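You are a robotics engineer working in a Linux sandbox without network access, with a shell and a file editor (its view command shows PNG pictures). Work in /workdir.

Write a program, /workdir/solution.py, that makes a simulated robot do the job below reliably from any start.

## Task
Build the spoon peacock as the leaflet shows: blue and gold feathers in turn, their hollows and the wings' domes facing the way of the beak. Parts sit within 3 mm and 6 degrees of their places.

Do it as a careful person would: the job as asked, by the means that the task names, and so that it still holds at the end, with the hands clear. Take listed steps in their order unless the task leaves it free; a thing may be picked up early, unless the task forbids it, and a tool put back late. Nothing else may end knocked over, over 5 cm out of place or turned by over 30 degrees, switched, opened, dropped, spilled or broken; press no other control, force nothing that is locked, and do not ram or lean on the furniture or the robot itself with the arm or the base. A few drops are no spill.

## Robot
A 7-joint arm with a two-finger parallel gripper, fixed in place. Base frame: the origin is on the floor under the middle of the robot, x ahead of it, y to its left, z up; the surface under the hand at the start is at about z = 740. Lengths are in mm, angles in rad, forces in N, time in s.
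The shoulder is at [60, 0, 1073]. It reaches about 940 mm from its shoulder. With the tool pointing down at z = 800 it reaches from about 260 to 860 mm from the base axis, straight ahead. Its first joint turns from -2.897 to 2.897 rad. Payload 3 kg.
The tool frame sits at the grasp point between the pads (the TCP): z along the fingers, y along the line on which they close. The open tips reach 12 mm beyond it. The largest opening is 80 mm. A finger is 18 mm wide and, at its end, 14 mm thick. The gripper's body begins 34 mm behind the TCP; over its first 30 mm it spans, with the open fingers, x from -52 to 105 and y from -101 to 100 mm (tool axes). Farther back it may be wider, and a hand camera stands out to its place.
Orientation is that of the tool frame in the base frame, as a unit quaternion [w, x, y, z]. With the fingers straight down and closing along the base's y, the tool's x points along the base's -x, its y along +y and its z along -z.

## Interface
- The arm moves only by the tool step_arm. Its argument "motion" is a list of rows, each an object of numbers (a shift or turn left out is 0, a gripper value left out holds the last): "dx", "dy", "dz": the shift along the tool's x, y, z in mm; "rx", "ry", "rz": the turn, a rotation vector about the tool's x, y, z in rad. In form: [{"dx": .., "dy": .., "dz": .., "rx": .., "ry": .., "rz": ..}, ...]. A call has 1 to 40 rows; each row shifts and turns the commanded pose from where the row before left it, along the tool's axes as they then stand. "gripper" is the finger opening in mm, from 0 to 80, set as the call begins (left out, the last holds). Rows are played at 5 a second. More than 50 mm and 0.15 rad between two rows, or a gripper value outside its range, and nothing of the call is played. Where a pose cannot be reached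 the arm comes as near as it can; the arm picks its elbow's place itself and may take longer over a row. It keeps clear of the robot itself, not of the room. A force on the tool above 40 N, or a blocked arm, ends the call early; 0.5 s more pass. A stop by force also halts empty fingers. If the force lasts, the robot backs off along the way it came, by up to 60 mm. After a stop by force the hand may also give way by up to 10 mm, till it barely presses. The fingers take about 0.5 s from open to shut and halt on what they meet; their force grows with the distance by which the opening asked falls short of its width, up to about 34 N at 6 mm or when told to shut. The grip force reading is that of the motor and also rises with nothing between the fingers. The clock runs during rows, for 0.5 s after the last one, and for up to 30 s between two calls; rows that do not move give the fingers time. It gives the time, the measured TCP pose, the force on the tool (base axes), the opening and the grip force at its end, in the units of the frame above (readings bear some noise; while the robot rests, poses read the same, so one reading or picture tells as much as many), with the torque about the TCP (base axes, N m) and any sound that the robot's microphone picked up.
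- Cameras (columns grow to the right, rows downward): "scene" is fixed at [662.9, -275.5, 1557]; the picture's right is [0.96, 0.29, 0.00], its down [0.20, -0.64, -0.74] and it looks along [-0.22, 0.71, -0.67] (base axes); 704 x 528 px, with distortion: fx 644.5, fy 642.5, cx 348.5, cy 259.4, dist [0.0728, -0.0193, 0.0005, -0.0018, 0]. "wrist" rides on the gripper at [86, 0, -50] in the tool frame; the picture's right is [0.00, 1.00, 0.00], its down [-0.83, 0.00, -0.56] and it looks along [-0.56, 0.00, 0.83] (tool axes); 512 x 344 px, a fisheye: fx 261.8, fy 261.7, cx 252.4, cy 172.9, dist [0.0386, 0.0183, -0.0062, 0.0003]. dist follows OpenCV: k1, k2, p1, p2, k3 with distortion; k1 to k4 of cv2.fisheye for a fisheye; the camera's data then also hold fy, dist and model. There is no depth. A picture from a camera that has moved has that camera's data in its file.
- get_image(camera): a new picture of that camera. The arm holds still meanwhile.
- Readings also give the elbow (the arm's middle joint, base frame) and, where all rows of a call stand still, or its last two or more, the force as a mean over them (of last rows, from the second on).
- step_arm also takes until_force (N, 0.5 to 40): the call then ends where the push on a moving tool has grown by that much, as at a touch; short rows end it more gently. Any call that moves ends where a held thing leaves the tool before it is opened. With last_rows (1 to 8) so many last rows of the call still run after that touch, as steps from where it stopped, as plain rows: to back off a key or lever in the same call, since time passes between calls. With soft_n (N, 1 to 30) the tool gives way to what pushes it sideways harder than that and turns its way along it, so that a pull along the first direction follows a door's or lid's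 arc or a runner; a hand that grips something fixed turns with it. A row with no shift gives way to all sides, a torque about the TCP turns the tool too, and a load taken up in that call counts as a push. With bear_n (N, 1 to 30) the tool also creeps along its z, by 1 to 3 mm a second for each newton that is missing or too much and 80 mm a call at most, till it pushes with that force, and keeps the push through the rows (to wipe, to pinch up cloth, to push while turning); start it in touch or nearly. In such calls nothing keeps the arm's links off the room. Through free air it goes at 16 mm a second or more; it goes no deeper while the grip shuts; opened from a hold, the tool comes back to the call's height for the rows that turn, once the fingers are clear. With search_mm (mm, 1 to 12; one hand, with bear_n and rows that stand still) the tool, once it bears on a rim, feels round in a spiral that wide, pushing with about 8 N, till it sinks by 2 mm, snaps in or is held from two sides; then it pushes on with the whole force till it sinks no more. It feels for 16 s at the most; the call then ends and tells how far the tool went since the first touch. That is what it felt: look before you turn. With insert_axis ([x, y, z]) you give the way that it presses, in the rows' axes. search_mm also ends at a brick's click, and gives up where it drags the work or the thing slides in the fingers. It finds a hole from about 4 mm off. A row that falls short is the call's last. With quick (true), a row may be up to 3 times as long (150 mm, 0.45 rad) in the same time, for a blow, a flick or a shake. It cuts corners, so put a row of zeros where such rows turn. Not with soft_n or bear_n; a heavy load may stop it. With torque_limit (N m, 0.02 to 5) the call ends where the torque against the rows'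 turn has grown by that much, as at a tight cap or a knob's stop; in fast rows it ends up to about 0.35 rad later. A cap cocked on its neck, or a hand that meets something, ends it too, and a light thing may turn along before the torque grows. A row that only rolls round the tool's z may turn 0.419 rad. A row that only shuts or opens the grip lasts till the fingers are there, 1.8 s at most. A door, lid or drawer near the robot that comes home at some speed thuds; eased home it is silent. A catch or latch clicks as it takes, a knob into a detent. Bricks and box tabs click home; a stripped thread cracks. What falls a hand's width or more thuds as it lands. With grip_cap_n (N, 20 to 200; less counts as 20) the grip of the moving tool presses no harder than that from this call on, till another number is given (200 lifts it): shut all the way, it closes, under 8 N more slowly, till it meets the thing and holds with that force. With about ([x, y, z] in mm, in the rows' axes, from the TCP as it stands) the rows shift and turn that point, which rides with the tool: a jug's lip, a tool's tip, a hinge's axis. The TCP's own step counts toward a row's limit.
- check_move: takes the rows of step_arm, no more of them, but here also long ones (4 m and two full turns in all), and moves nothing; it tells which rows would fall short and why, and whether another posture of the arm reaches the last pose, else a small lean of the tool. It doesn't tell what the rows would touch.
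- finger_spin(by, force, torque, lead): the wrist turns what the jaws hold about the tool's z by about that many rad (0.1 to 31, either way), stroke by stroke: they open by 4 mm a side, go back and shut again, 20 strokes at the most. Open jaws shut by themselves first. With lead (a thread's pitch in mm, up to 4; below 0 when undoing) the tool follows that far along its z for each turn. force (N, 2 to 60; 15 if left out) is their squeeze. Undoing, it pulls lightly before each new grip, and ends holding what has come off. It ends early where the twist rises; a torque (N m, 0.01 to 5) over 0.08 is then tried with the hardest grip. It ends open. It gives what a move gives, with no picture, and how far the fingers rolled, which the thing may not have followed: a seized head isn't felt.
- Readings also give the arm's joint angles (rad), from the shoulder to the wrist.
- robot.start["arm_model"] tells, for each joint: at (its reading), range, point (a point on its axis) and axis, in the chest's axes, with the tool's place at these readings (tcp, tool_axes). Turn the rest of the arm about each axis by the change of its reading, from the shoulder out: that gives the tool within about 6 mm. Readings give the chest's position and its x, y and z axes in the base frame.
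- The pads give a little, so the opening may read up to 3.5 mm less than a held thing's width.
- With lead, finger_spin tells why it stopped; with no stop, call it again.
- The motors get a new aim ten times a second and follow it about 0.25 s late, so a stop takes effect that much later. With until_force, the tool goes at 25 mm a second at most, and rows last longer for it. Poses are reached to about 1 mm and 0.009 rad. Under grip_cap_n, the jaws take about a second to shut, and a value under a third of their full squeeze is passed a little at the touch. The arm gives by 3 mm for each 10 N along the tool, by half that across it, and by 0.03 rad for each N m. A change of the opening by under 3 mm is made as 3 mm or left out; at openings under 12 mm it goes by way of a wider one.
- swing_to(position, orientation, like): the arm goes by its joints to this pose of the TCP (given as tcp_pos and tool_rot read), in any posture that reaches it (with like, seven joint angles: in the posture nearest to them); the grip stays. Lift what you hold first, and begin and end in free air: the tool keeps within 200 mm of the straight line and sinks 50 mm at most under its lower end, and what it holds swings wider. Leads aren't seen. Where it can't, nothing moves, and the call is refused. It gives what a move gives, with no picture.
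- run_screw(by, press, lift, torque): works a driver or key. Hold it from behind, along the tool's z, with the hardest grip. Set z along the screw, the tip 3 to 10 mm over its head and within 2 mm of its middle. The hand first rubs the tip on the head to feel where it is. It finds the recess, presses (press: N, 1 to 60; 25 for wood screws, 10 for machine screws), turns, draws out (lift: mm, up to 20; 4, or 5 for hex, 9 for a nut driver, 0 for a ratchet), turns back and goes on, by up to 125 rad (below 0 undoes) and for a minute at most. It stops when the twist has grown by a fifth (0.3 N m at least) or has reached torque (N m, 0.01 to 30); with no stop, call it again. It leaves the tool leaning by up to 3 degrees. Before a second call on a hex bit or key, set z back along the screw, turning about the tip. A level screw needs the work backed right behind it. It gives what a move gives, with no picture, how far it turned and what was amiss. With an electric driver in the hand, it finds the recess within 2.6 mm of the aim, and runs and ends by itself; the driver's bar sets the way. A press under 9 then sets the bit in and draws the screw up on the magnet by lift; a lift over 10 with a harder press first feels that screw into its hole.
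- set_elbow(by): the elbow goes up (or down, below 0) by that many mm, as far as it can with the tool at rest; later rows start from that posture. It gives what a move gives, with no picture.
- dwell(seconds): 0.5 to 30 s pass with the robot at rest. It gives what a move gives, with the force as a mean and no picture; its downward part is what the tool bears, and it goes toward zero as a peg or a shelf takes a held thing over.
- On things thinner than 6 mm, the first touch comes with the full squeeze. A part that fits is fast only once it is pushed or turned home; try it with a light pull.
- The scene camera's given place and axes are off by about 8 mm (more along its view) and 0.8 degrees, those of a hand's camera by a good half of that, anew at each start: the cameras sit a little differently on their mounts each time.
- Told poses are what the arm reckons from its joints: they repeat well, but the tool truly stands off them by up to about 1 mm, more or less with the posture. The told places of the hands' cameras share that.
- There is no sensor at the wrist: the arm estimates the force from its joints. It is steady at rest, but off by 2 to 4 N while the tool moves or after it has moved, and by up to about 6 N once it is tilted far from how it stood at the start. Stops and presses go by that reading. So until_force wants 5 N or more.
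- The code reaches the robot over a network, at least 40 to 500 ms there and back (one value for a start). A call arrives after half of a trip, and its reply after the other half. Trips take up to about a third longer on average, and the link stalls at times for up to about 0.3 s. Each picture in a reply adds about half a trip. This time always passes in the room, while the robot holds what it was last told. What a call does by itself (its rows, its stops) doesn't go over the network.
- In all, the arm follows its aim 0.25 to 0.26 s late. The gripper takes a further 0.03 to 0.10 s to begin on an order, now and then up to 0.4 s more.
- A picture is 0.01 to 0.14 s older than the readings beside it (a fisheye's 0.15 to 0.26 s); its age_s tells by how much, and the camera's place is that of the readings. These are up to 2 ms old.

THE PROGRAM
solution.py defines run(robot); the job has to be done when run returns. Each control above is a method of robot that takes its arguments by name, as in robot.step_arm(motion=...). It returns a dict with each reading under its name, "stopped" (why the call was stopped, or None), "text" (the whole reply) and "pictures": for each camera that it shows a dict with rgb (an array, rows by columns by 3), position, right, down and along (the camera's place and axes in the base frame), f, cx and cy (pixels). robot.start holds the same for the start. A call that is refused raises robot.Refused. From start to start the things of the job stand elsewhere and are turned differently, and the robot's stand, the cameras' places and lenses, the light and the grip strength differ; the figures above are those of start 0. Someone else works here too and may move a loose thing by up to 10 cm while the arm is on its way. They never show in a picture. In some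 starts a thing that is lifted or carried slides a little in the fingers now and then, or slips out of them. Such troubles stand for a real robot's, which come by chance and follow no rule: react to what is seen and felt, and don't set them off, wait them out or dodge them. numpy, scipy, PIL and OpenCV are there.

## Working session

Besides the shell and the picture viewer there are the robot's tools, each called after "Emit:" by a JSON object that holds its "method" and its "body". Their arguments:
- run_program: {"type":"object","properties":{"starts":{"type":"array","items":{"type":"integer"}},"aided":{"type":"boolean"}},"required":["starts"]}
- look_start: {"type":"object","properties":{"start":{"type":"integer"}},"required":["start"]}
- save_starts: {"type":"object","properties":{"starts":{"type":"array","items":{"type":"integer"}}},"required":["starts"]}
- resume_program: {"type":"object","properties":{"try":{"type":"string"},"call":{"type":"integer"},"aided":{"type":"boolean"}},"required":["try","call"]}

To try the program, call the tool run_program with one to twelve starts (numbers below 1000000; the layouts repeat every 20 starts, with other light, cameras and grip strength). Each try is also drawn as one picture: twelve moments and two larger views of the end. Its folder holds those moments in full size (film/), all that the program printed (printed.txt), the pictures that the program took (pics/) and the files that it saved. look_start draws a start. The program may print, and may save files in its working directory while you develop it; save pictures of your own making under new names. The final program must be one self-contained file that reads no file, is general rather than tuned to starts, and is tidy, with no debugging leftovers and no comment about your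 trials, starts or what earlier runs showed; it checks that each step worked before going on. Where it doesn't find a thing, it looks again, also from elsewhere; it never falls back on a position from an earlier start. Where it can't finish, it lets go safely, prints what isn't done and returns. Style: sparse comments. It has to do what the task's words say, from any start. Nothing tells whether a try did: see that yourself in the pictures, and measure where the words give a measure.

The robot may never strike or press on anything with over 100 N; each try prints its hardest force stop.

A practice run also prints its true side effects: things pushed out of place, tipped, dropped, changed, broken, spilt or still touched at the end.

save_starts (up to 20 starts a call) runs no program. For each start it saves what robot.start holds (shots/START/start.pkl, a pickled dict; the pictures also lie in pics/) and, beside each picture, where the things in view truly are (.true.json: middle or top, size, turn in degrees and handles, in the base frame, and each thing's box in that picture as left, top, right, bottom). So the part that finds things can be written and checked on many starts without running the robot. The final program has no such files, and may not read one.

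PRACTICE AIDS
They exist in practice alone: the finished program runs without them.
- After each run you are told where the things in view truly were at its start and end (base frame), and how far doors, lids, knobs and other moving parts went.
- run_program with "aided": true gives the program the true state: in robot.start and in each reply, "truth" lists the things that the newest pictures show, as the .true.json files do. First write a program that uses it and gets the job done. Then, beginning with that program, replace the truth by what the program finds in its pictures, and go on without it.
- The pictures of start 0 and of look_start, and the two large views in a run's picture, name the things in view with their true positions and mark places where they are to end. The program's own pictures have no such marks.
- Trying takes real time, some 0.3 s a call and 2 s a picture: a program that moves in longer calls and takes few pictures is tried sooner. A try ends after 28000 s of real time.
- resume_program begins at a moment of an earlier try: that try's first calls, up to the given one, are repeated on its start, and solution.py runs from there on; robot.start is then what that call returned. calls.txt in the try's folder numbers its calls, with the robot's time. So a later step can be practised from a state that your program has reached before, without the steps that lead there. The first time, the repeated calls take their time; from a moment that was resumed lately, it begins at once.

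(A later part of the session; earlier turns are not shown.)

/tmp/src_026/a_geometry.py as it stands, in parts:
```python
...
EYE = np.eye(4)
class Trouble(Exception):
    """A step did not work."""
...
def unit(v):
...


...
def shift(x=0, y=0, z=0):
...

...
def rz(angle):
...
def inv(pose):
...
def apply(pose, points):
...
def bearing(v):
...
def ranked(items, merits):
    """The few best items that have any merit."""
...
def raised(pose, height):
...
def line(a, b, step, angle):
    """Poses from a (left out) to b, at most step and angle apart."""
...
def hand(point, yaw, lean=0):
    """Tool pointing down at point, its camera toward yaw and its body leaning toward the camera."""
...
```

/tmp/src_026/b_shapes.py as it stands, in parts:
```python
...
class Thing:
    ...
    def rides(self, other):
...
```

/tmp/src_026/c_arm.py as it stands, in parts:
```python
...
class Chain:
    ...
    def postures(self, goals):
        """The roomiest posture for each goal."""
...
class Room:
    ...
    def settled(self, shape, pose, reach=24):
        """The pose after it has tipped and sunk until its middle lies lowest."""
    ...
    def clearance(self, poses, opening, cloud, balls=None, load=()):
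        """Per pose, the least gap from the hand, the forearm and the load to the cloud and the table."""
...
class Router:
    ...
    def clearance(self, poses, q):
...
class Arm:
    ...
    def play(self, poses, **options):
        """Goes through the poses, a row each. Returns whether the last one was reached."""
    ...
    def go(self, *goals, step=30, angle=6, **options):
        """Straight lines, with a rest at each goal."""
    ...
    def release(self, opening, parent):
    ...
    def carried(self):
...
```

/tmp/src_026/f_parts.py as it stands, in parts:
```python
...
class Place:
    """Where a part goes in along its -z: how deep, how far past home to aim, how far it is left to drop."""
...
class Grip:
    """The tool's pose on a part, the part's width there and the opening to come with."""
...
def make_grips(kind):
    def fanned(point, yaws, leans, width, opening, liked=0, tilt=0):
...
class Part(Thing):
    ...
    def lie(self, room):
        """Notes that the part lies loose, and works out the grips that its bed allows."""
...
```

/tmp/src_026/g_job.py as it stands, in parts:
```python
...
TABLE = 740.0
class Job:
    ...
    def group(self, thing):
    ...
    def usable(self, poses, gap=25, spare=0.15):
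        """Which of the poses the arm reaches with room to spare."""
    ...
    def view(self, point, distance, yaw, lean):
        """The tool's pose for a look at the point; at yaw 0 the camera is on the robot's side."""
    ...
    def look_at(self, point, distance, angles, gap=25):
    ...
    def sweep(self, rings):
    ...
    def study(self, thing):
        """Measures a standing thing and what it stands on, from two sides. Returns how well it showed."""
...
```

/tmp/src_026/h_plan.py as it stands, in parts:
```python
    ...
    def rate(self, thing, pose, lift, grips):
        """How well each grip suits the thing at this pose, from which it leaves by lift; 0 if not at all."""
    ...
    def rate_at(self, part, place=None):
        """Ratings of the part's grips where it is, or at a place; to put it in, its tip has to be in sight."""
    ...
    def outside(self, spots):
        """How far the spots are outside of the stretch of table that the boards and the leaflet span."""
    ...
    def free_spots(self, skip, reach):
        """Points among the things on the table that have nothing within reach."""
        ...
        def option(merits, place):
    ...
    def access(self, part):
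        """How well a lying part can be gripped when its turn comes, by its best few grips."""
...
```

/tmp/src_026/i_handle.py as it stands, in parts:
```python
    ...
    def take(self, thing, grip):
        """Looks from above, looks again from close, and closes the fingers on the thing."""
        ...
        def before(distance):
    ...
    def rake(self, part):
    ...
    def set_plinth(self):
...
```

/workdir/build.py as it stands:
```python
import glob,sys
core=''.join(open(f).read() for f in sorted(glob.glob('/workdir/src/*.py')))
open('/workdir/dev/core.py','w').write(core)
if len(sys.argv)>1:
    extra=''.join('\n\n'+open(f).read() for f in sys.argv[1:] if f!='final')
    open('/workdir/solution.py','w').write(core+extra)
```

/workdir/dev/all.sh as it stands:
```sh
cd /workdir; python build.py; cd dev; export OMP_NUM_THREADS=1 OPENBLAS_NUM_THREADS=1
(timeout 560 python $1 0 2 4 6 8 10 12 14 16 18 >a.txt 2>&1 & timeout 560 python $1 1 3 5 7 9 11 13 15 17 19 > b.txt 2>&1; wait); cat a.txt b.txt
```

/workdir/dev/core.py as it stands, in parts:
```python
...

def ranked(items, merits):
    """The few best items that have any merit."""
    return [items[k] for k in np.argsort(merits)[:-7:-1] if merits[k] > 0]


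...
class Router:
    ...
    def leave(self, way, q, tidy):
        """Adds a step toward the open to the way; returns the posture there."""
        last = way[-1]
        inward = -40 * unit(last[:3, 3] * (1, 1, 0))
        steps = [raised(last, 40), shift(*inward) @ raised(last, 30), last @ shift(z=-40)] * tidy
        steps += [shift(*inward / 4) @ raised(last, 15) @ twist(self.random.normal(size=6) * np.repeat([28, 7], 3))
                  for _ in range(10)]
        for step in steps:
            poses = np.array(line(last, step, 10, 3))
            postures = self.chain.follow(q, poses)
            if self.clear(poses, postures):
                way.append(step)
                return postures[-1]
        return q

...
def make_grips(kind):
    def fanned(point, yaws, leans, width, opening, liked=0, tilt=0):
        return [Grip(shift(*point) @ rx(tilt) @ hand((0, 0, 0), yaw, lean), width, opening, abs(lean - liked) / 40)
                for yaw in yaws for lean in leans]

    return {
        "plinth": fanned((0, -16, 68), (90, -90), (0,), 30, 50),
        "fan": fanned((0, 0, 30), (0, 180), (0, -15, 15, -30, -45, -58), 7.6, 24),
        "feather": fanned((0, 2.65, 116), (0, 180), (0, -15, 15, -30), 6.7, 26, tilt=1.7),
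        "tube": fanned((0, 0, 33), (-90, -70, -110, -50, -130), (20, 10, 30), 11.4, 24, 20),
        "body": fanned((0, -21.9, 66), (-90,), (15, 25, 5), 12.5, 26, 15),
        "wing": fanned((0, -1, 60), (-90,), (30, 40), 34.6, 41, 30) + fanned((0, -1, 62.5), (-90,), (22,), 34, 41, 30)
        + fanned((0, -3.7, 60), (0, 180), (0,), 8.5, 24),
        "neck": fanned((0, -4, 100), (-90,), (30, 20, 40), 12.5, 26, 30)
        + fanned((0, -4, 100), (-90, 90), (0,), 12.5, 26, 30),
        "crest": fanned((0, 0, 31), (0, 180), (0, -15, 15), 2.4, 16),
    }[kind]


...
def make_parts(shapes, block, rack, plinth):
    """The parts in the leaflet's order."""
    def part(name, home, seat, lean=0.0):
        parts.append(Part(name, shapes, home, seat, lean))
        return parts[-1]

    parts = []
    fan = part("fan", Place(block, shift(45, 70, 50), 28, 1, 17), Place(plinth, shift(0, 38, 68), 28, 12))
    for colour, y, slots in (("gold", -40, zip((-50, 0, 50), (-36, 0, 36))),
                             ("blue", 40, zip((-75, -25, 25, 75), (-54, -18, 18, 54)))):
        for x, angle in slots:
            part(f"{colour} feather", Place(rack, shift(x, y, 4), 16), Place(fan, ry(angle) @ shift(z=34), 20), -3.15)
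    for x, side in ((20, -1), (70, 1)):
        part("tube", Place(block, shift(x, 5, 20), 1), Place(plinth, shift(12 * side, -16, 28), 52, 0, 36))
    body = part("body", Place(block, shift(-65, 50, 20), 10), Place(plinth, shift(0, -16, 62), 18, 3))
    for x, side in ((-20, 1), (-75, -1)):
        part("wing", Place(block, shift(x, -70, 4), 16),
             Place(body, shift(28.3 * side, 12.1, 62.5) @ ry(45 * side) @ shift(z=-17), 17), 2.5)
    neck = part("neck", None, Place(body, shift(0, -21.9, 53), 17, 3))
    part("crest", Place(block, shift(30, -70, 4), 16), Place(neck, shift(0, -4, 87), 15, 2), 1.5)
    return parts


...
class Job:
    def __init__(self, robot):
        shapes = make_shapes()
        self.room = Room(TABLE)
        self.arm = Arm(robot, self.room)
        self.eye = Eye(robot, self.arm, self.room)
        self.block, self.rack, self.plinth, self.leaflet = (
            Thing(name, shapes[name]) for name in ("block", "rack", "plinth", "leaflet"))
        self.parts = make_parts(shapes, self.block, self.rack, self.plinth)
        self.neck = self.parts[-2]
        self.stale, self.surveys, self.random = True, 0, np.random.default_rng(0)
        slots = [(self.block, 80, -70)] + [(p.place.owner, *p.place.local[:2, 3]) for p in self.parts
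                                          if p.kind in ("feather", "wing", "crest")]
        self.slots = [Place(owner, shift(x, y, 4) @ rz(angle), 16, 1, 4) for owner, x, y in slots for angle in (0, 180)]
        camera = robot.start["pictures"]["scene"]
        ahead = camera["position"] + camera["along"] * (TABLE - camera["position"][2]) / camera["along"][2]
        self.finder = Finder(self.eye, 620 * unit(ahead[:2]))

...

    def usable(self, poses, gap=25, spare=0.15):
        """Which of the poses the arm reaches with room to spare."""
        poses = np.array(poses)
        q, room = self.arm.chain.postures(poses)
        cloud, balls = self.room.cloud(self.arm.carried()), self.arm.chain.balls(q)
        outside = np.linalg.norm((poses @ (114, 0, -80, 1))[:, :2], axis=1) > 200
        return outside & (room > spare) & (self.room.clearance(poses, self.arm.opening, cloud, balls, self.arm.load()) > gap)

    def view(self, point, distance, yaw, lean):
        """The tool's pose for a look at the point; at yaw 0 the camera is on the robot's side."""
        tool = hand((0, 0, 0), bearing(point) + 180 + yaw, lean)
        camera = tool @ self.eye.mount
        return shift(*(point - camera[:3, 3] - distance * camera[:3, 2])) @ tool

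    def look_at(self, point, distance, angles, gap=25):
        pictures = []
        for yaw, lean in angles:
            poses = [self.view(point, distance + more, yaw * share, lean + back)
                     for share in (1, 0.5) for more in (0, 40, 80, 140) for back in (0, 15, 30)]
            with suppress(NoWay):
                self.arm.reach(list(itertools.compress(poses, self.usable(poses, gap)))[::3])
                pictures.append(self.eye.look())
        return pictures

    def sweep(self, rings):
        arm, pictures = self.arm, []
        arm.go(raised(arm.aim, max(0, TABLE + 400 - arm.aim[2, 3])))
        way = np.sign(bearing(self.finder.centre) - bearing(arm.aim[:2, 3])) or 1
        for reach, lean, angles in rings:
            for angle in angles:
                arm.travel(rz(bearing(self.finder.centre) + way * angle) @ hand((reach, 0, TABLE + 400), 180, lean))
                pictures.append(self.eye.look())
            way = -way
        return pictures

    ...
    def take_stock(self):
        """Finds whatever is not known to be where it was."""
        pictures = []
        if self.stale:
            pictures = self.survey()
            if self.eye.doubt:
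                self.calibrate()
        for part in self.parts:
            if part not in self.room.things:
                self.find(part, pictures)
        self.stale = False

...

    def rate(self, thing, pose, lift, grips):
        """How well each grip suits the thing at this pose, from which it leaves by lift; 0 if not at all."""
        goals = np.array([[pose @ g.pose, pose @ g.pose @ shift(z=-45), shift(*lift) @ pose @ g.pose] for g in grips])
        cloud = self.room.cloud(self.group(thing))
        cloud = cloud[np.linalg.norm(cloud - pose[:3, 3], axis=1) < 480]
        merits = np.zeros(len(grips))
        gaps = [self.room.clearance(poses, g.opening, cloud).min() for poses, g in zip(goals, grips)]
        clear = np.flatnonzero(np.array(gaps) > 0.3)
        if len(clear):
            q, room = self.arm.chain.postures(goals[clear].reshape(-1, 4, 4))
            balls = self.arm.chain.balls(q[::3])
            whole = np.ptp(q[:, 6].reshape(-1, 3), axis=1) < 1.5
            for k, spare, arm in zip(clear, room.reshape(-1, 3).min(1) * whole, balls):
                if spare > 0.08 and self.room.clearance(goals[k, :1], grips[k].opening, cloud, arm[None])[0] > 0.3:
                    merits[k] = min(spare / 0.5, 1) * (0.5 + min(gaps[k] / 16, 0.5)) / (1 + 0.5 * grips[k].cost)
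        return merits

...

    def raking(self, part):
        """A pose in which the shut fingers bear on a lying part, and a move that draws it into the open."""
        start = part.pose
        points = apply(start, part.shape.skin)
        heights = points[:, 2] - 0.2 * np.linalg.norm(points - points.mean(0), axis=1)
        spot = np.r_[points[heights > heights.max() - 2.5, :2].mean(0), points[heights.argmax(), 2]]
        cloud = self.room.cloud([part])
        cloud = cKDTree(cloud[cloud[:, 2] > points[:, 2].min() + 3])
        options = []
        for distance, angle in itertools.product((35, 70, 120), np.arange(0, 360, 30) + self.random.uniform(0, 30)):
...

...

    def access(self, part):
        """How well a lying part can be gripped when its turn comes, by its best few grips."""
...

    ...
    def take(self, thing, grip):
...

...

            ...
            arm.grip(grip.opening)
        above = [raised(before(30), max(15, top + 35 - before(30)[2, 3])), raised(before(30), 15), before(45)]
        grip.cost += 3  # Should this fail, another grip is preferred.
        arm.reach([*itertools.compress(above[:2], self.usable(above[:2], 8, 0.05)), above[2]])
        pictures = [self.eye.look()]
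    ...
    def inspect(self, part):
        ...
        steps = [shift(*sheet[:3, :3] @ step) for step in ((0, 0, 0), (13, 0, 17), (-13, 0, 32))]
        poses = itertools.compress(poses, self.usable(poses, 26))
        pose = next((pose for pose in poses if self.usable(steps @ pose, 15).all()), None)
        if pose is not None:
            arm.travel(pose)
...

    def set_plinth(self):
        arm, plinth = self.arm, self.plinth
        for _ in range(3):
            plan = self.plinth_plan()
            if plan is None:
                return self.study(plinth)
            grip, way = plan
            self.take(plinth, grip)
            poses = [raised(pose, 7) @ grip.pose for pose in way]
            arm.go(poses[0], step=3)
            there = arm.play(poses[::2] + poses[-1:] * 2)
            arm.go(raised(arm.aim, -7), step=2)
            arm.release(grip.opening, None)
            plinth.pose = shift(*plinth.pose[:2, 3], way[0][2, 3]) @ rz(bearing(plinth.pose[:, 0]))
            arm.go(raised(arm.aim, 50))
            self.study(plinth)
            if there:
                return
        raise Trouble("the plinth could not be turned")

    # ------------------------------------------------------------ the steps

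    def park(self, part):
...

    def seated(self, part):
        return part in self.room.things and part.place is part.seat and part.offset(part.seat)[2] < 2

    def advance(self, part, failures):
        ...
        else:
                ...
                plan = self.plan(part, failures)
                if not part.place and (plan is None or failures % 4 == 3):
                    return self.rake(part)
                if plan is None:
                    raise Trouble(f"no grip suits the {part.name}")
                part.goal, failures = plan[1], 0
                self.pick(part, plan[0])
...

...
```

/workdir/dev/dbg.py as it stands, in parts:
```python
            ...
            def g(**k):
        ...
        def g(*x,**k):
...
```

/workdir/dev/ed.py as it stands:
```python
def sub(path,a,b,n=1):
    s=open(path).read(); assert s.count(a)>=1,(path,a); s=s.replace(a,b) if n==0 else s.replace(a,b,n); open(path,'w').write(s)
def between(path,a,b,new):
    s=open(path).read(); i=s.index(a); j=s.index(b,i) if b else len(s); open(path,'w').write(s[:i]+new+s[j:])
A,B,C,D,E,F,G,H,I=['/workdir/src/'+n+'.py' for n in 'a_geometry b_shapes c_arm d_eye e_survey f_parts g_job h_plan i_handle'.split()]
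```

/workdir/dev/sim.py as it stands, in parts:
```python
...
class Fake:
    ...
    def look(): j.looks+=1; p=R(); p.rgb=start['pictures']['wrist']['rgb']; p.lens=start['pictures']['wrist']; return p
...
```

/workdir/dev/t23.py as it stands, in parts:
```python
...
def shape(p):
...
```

```bash
cd /workdir; PYTHONPATH=dev python - <<'E'
from ed import *
# router: keep over the middle of the table
between(C,"        inward = -40 * unit(last[:3, 3] * (1, 1, 0))","        steps += [shift(*inward / 4)",
'''        inward = np.clip(560 - np.hypot(*last[:2, 3]), -40, 40) * unit(last[:3, 3] * (1, 1, 0))
        steps = [shift(*inward) @ raised(last, 35), raised(last, 40), last @ shift(z=-40)] * tidy
''')
between(G,"    def usable(self","    def view(self",
'''    def usable(self, poses, gap=25, spare=0.15):
        """Those of the poses that the arm reaches with room to spare."""
        arm = self.arm
        q, rooms = arm.chain.postures(np.array(poses))
        cloud, load = self.room.cloud(arm.carried()), arm.load()
        for pose, room, balls in zip(poses, rooms, arm.chain.balls(q)):
            off_base = np.hypot(*apply(pose, (114, 0, -80))[:2]) > 200
            if off_base and room > spare and self.room.clearance([pose], arm.opening, cloud, balls[None], load)[0] > gap:
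                yield pose

''')
between(G,"    def look_at(self","    def sweep(self",
'''    def look_at(self, point, distance, angles):
        changes = sorted(itertools.product((0, 0.5), (0, 40, 80, 140), (0, 15, -15, 30, -28)),
                         key=lambda change: np.abs(change) @ (6, 1 / 45, 1 / 15))
        pictures = []
        for yaw, lean in angles:
            poses = [self.view(point, distance + more, yaw - yaw * less, lean + back) for less, more, back in changes]
            with suppress(NoWay):
                self.arm.reach(itertools.islice(self.usable(poses), 0, 10, 3))
                pictures.append(self.eye.look())
        return pictures

''')
sub(I,"arm.reach([*itertools.compress(above[:2], self.usable(above[:2], 8, 0.05)), above[2]])","arm.reach([*self.usable(above, 8, 0.05), before(45)])")
sub(I,", raised(before(30), 15), before(45)]",", raised(before(30), 15)]")
sub(I,'''        poses = itertools.compress(poses, self.usable(poses, 26))
        pose = next((pose for pose in poses if self.usable(steps @ pose, 15).all()), None)
''','''        pose = next((pose for pose in self.usable(poses, 26) if len(list(self.usable(steps @ pose, 15))) == 3), None)
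''')
sub(F,"Place(neck, shift(0, -4, 87), 15, 2)","Place(neck, shift(0, -4, 88.5), 13.5, 2)")
sub(F,'''"plinth": fanned((0, -16, 68), (90, -90), (0,), 30, 50),''','''"plinth": fanned((0, -16, 68), (90, -90), (0,), 30, 50) + fanned((0, -16, 77), (-90,), (15, 30), 30, 50)
        + fanned((0, -37.9, 128), (-90,), (15, 25), 12.5, 26),''')
sub(F,'''"crest": fanned((0, 0, 31), (0, 180), (0, -15, 15), 2.4, 16)''','''"crest": fanned((0, 0, 31), (0, 180), (0, -15, 15), 4.2, 16)''')
sub(A,'''def ranked(items, merits):
    """The few best items that have any merit."""
    return [items[k] for k in np.argsort(merits)[:-7:-1] if merits[k] > 0]''','''def ranked(items, merits, count=6):
    """The best items that have any merit."""
    return [items[k] for k in np.argsort(merits)[::-1][:count] if merits[k] > 0]''')

between(H,"    def raking(self","    def access(self",
'''    def ease(self, part):
        return np.sort(self.rate_at(part))[-3:].mean()

    def raking(self, part):
        """A pose in which the shut fingers bear on a lying part, and a move that draws it into the open."""
        start, grips = part.pose, []
        points = apply(start, part.shape.skin)
        for end in (0, -0.35, 0.35):
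            near = apply(start, part.shape.middle + (0, 0, end * np.ptp(part.shape.corners[:, 2])))
            heights = points[:, 2] - 0.4 * np.linalg.norm(points - near, axis=1)
            spot = np.r_[points[heights > heights.max() - 2.5, :2].mean(0), points[heights.argmax(), 2]]
            grips += [Grip(inv(start) @ hand(spot, yaw, lean) @ shift(9.5 * np.sign(lean), 0, -12), 0, 0, abs(lean) / 40 + 6 * abs(end))
                      for yaw in np.arange(0, 360, 20) + self.random.uniform(0, 20) for lean in (0, -25, -45, 15)]
        grips = ranked(grips, self.rate(part, start, (0, 0, 8), grips), 16)
        cloud = self.room.cloud([part])
        cloud = cKDTree(cloud[cloud[:, 2] > points[:, 2].min() + 3])
        options, middle = [], points.mean(0)
        for distance, angle in itertools.product((35, 70, 120), np.arange(0, 360, 30) + self.random.uniform(0, 30)):
            move = rz(angle)[:3, 0] * distance
            if grips and self.outside(middle + move) < max(self.outside(middle) - 10, 0):
                merits = self.rate(part, start, move, grips) * self.rate(part, start, move / 2, grips)
                if merits.any():
                    gap = cloud.query(points + np.linspace(0.3, 1, 12)[:, None, None] * move)[0].min()
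                    part.pose = self.room.settled(part.shape, shift(*move) @ start, 10)
                    part.lie(self.room)
                    merit = (self.ease(part) + distance / 4000) * np.clip(gap / 8, 0.1, 1) ** 2 * merits.max() ** 0.2
                    options.append((merit, start @ grips[merits.argmax()].pose, move))
        part.pose = start
        part.lie(self.room)
        if not options:
            raise Trouble(f"the {part.name} lies out of the hand's reach")
        return max(options, key=lambda option: option[0])[1:]

    def foresee(self, part, margin=0):
        """Ratings of the part's grips where it waits and at its seat, once the parts before it are in.

        The first also hold if the plinth should creep nearer or aside by the margin.
        """
        earlier, start = self.parts[:self.parts.index(part)], self.plinth.pose
        states = [(thing, thing.parent, thing.local) for thing in earlier + [self.plinth]]
        for other in earlier:
            other.parent, other.local = other.seat.owner, other.seat.local
        here, there = self.rate_at(part), self.rate_at(part, part.seat)
        for angle in (-60, 60):
            if here.any() and there.any():
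                self.plinth.pose = shift(*apply(rz(angle), margin * unit((part.pose - start)[:3, 3] * (1, 1, 0)))) @ start
                here = np.minimum(here, self.rate_at(part))
        for thing, parent, local in states:
            thing.parent, thing.local = parent, local
        return here, there

    def suits(self, part, least, margin, ease):
        if not part.place and self.ease(part) < min(least, ease):
            return False
        here, there = self.foresee(part, margin)
        if part.place:
            return (here * there).max() > least or min(here.max(), there.max()) > 2 * least
        return there.max() > least

    def order_feathers(self):
        """Those nearest the plinth go first, and the seats that would overhang the rack are filled last."""
        toward = unit((self.rack.pose - self.plinth.pose)[:3, 3])
        for first, last in ((1, 4), (4, 8)):
            run = slice(first + sum(p.place is p.seat for p in self.parts[first:last]), last)
            self.parts[first:last] = sorted(self.parts[first:last], key=lambda p: (
                p.place is not p.seat, p.place is not None, np.linalg.norm((p.pose - self.plinth.pose)[:2, 3])))
            seats = sorted((p.seat for p in self.parts[run]),
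                           key=lambda seat: 3 * abs(seat.local[0, 2]) + 0.5 * self.plinth.pose[:3, :3] @ seat.local[:3, 2] @ toward)
            for part, seat in zip(self.parts[run], seats):
                part.seat = seat

    def plinth_grips(self):
        """By its pins or, once the body hides them, by the body; with what is on it out of the hand's way."""
        plinth, load = self.plinth, self.group(self.plinth)[1:]
        grips = make_grips("plinth")[4:] if self.body in load else make_grips("plinth")[:4]
        cloud = self.room.cloud([t for t in self.room.things if t not in load])
        grips = [g for g in grips if self.room.clearance(plinth.pose @ g.pose @ [EYE, shift(z=-45)], g.opening, cloud).min() > 1]
        return ranked(grips, self.rate(plinth, plinth.pose, (0, 0, 50), grips))

    def plinth_way(self, goal, grips):
        """A grip and poses that take the plinth to the goal, just above the table."""
        plinth, start = self.plinth, self.plinth.pose
        cloud = self.room.cloud(self.group(plinth))
        cloud = cloud[np.linalg.norm(cloud - start[:3, 3], axis=1) < 450]
        low, tree = cloud[cloud[:, 2] < TABLE + 45], cKDTree(cloud)
        top = np.vstack([apply(inv(start) @ t.pose, t.shape.skin[::4]) for t in self.group(plinth)[1:]] + [(0, 38, 68)])
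        ends = shift(*(goal - start)[:3, 3]) @ start, shift(*(start - goal)[:3, 3]) @ goal
        for via in (goal,) + ends:
            way = [start] + line(start, via, 8, 4) + line(via, goal, 8, 4)
            gaps = [min(np.linalg.norm(np.maximum(np.abs(apply(inv(pose), low)[:, :2]) - (70, 55), 0), axis=1).min(),
                        tree.query(apply(pose, top), distance_upper_bound=40)[0].min() - 8) for pose in way]
            if min(gaps) < min(6, gaps[0] - 0.3) or gaps[-1] < 10:
                continue
            for grip in grips:
                poses = np.array(way[::3] + [goal]) @ grip.pose
                poses = np.vstack([poses, poses[-1:] @ shift(z=-45)])
                q, room = self.arm.chain.postures(poses)
                if (room.min() > 0.15 and np.abs(np.diff(q[:, 6])).max() < 1
                        and self.room.clearance(poses, grip.opening, cloud).min() > 5):
                    return grip, way

    def plinth_plan(self):
        """A grip and a way to where the plinth faces the robot with room for the hand; None if it is there."""
        plinth, start, grips = self.plinth, self.plinth.pose, self.plinth_grips()
        options = [(0.0, start)] if unit(start[:2, 1]) @ unit(start[:2, 3]) > 0.8 else []
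        for spot, angle in itertools.product([start[:2, 3], *self.free_spots(self.group(plinth), 66)], (-8, 8, -24, 24)):
            reach = np.linalg.norm(spot)
            cost = np.linalg.norm(spot - start[:2, 3]) + abs(angle + 3) + 2 * max(0, abs(reach - 620) - 70)
            options += [(cost, shift(*spot, start[2, 3]) @ rz(bearing(spot) - 90 + angle))] * bool(grips)
        options = [goal for _, goal in sorted(options, key=lambda option: option[0])[:240]]
        checks, ways = [part for part in self.parts[::-1] if not self.seated(part)], {}
        plinth.pose = raised(start, -1000)
        eases = {part: 0.6 * self.ease(part) * (apply(part.pose, part.shape.corners)[:, 2].min() < TABLE + 24) for part in checks}
        plinth.pose = start
        for demands, (k, goal) in itertools.product(((0.22, 25), (0.1, 15), (0.03, 6)), enumerate(options)):
            if k not in ways:
                ways[k] = None if goal is start else self.plinth_way(goal, grips)
            if ways[k] or goal is start:
                plinth.pose = goal
                self.order_feathers()
                hindrance = next((part for part in checks if not self.suits(part, *demands, eases[part])), None)
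                plinth.pose = start
                if hindrance is None:
                    return ways[k]
                checks.sort(key=lambda part: part is not hindrance)
        raise Trouble("there is no room for the peacock")

''')
sub(H,'''        goals = np.array([[pose @ g.pose, pose @ g.pose @ shift(z=-45), shift(*lift) @ pose @ g.pose] for g in grips])
        cloud = self.room.cloud(self.group(thing))
        cloud = cloud[np.linalg.norm(cloud - pose[:3, 3], axis=1) < 480]
        merits = np.zeros(len(grips))
        gaps = [self.room.clearance(poses, g.opening, cloud).min() for poses, g in zip(goals, grips)]
''','''        goals = np.array([[pose @ g.pose, pose @ g.pose @ shift(z=-45), shift(*lift) @ pose @ g.pose] for g in grips])
        cloud = self.room.cloud(self.group(thing))
        distances = np.linalg.norm((cloud - apply(pose, thing.shape.middle))[:, :2], axis=1)
        near, cloud, merits = cloud[distances < 270 + np.hypot(*lift[:2])], cloud[distances < 480], np.zeros(len(grips))
        gaps = [self.room.clearance(poses, g.opening, near).min() for poses, g in zip(goals, grips)]
''')
sub(G,"        self.neck = self.parts[-2]\n","        self.body, self.neck = self.parts[-5], self.parts[-2]\n")
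sub(G,"        if self.stale:\n","        if self.stale or self.plinth not in self.room.things:\n")
between(I,"    def set_plinth(self):","    # ------------------------------------------------------------ the steps",
'''    def set_plinth(self):
        """Brings the plinth to where the hand has room for all that is left to do. Returns whether it had to."""
        arm, plinth, plan = self.arm, self.plinth, self.plinth_plan()
        if plan is None:
            self.study(plinth)
            return False
        grip, way = plan
        lift = 0 if self.body.rides(plinth) else 7
        self.take(plinth, grip)
        poses = [raised(pose, lift) @ grip.pose for pose in way]
        arm.go(poses[0], step=3)
        there = arm.play(poses[::2 if lift else 1] + poses[-1:] * 2)
        arm.go(raised(arm.aim, -lift), step=2)
        arm.release(grip.opening, None)
        plinth.pose = shift(*plinth.pose[:2, 3], way[0][2, 3]) @ rz(bearing(plinth.pose[:, 0]))
        arm.go(arm.aim @ shift(z=-50))
        self.study(plinth)
        if not there:
            raise Trouble("the plinth did not get to its place")
        return True

''')
sub(I,'''                if not part.place and (plan is None or failures % 4 == 3):
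                    return self.rake(part)
                if plan is None:
                    raise Trouble(f"no grip suits the {part.name}")
''','''                if plan is None or not part.place and failures % 4 == 3:
                    return self.make_room(part, failures)
''')
sub(I,'''    def seated(self, part):''','''    def make_room(self, part, failures):
        """Moves the plinth out of the hand's way or, where that does not help, draws a lying part into the open."""
        if failures % 2 == 0 and self.set_plinth():
            if not part.place:
                self.room.things.remove(part)
        elif part.place:
            raise Trouble(f"no grip suits the {part.name}")
        else:
            self.rake(part)

    def seated(self, part):''')
E
python build.py; cd dev; sed -i 's/def rate(self/def rate(self/' sim.py; bash all.sh sim.py 2>&1 | cut -c1-200
```

```text
0 seated 15 r569 mv45 t758 c317 p171 cpu25 gap 7.7 tube | pl fa0 fe0 fe0 fe0 fe0 fe0 fe0 fe0 tu1 tu1 bo0 wi0 wi2 ne18>b ne4 cr0
2 seated 15 r588 mv20 t809 c335 p176 cpu35 gap 2.3 neck | pl ne6>T fa0 fe0 fe0 fe0 fe1 fe0 fe0 fe0 tu3 tu3 bo2 wi2 wi0 ne6>r ne1 cr3
4 seated 15 r689 mv0 t765 c319 p171 cpu22 gap 11.4 tube | pl fa0 fe0 fe0 fe0 fe0 fe0 fe0 fe0 tu3 tu3 bo0 wi2 wi1 ne6>r ne1 cr0
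6 seated 15 r698 mv0 t747 c320 p171 cpu19 gap 11.2 tube | pl fa0 fe0 fe0 fe0 fe0 fe0 fe0 fe2 tu0 tu6 bo0 wi0 wi0 ne6>r ne1 cr0
8 seated 15 r734 mv20 t753 c320 p171 cpu37 gap 11.3 tube | pl fa0 fe0 fe0 fe0 fe0 fe0 fe1 fe0 tu3 tu3 bo0 wi0 wi0 ne6>r ne1 cr0
10 seated 15 r550 mv57 t867 c362 p189 cpu51 gap 11.3 tube | pl fa0 fe0 fe0 fe0 fe0 fe0 fe0 fe0 tu5 tu6 bo2 wi1 !no clear way was found@reach! wi3>r wi0 wi4>r wi0 ne6>r ne1 cr4
12 seated 15 r479 mv85 t811 c339 p176 cpu44 gap 5.5 neck | pl ne11>T fa0 fe0 fe0 fe0 fe0 fe1 fe0 fe0 tu0 tu0 bo2 wi2 wi0 ne6>r ne3 cr0
14 seated 15 r573 mv40 t823 c340 p176 cpu30 gap 2.6 blue feather | pl fa0 fe0 fe0 fe0 fe0 fe0 fe0 fe0 tu1 tu3 bo2 wi0 wi0 ne8>T ne6>r ne3 cr0
16 seated 15 r683 mv60 t823 c338 p180 cpu29 gap 1.1 neck | pl fa3 fe0 fe0 fe0 fe1 fe0 fe0>b fe3 fe0 tu3 tu3 bo0 wi0 wi2 ne18>b ne0 cr0
18 seated 15 r599 mv102 t822 c340 p180 cpu28 gap 11.4 tube | pl fa0 fe0 fe0 fe0 fe0 fe0 fe0 fe0 tu3 tu3 bo2 wi4>r wi0 wi2 ne6>r ne1 cr0
1 seated 15 r579 mv0 t810 c336 p176 cpu25 gap 10.8 neck | pl fa0 fe4 fe4 fe0 fe0 fe0 fe0 fe0 tu3 tu3 bo0 wi0 wi0 ne10>T ne6>r ne0 cr0
3 seated 15 r628 mv0 t803 c334 p176 cpu26 gap 6.7 neck | pl ne7>T fa0 fe0 fe0 fe0 fe2 fe0 fe0 fe0 tu1 tu3 bo2 wi0 wi2 ne6>r ne1 cr0
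5 seated 15 r598 mv0 t774 c324 p171 cpu26 gap 8.0 tube | pl fa0 fe0 fe4 fe0 fe0 fe0 fe4 fe0 tu1 tu1 bo2 wi0 wi0 ne20>r ne3 cr0
7 seated 15 r667 mv40 t780 c321 p171 cpu44 gap 6.6 body | pl fa4 fe0 fe0 fe0 fe0 fe0 fe0 fe0 tu1 tu6 bo0 wi0 wi0 ne6>r ne1 cr0
9 seated 15 r634 mv0 t767 c310 p169 cpu41 gap 8.0 tube | fa0 fe2 fe2 fe5 fe0 fe0 fe2 fe4 tu0 tu1 bo0 wi0 wi0 ne6>r ne0 cr0
11 seated 15 r596 mv0 t756 c319 p171 cpu20 gap 8.0 tube | pl fa0 fe0 fe0 fe0 fe0 fe0 fe0 fe0 tu1 tu1 bo2 wi0 wi0 ne6>r ne1 cr0
13 seated 15 r550 mv45 t767 c319 p171 cpu23 gap 8.1 tube | pl fa0 fe0 fe0 fe0 fe0 fe0 fe1 fe0 tu1 tu1 bo2 wi0 wi0 ne18>b ne4 cr0
15 seated 15 r583 mv28 t808 c335 p176 cpu27 gap 3.3 neck | pl ne5>T fa1 fe0 fe0 fe0 fe0 fe0 fe0 fe0 tu0 tu1 bo0 wi0 wi0 ne22>r ne0 cr0
17 seated 15 r692 mv0 t807 c336 p176 cpu27 gap 11.2 neck | pl ne9>T fa0 fe0 fe0 fe0 fe0 fe0 fe0 fe0 tu3 tu3 bo0 wi2 wi0 ne22>r ne1 cr0
19 seated 15 r646 mv28 t754 c318 p171 cpu22 gap 8.1 tube | pl fa0 fe0 fe0 fe0 fe0 fe0 fe0 fe0 tu1 tu3 bo2 wi0 wi2 ne6>r ne1 cr0
```

```bash
cd /workdir && wc -l src/*.py && ls dev
```

```text
  110 src/a_geometry.py
  162 src/b_shapes.py
  333 src/c_arm.py
  209 src/d_eye.py
  143 src/e_survey.py
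  148 src/f_parts.py
  233 src/g_job.py
  246 src/h_plan.py
  336 src/i_handle.py
 1920 total
__pycache__
a.txt
all.sh
b.txt
ba11.py
ba11b.py
base.py
body.py
cal11.pkl
cal11b.pkl
core.py
dbg.py
ed.py
exp.py
exp1.py
exp2.py
exp3.py
exphead.py
fake.py
fitneck.py
l10.py
lay.py
lg.py
run1.py
shapefit.py
sheet.py
shots.py
show.py
sim.py
simdrop.py
smoke.py
survey.py
survey2.py
t1.py
t10.py
t10.sh
t11.py
t12.py
t13.py
t14.py
t15.py
t16.py
t17.py
t18.py
t19.py
t2.py
t20.py
t21.py
t22.py
t23.py
t24.py
t25.py
t26.py
t27.py
t28.py
t29.py
t3.py
t30.py
t31.py
t32.py
t33.py
t34.py
t35.py
t36.py
t37.py
t38.py
t39.py
t4.py
t40.py
t41.py
t42.py
t43.py
t44.py
t45.py
t46.py
t47.py
t48.py
t49.py
t5.py
t50.py
t6.py
t7.py
t8.py
t9.py
vis.py
w0.pkl
w3.pkl
w31.pkl
w36.pkl
w39.pkl
w9.pkl
worlds.pkl
worlds.py
```

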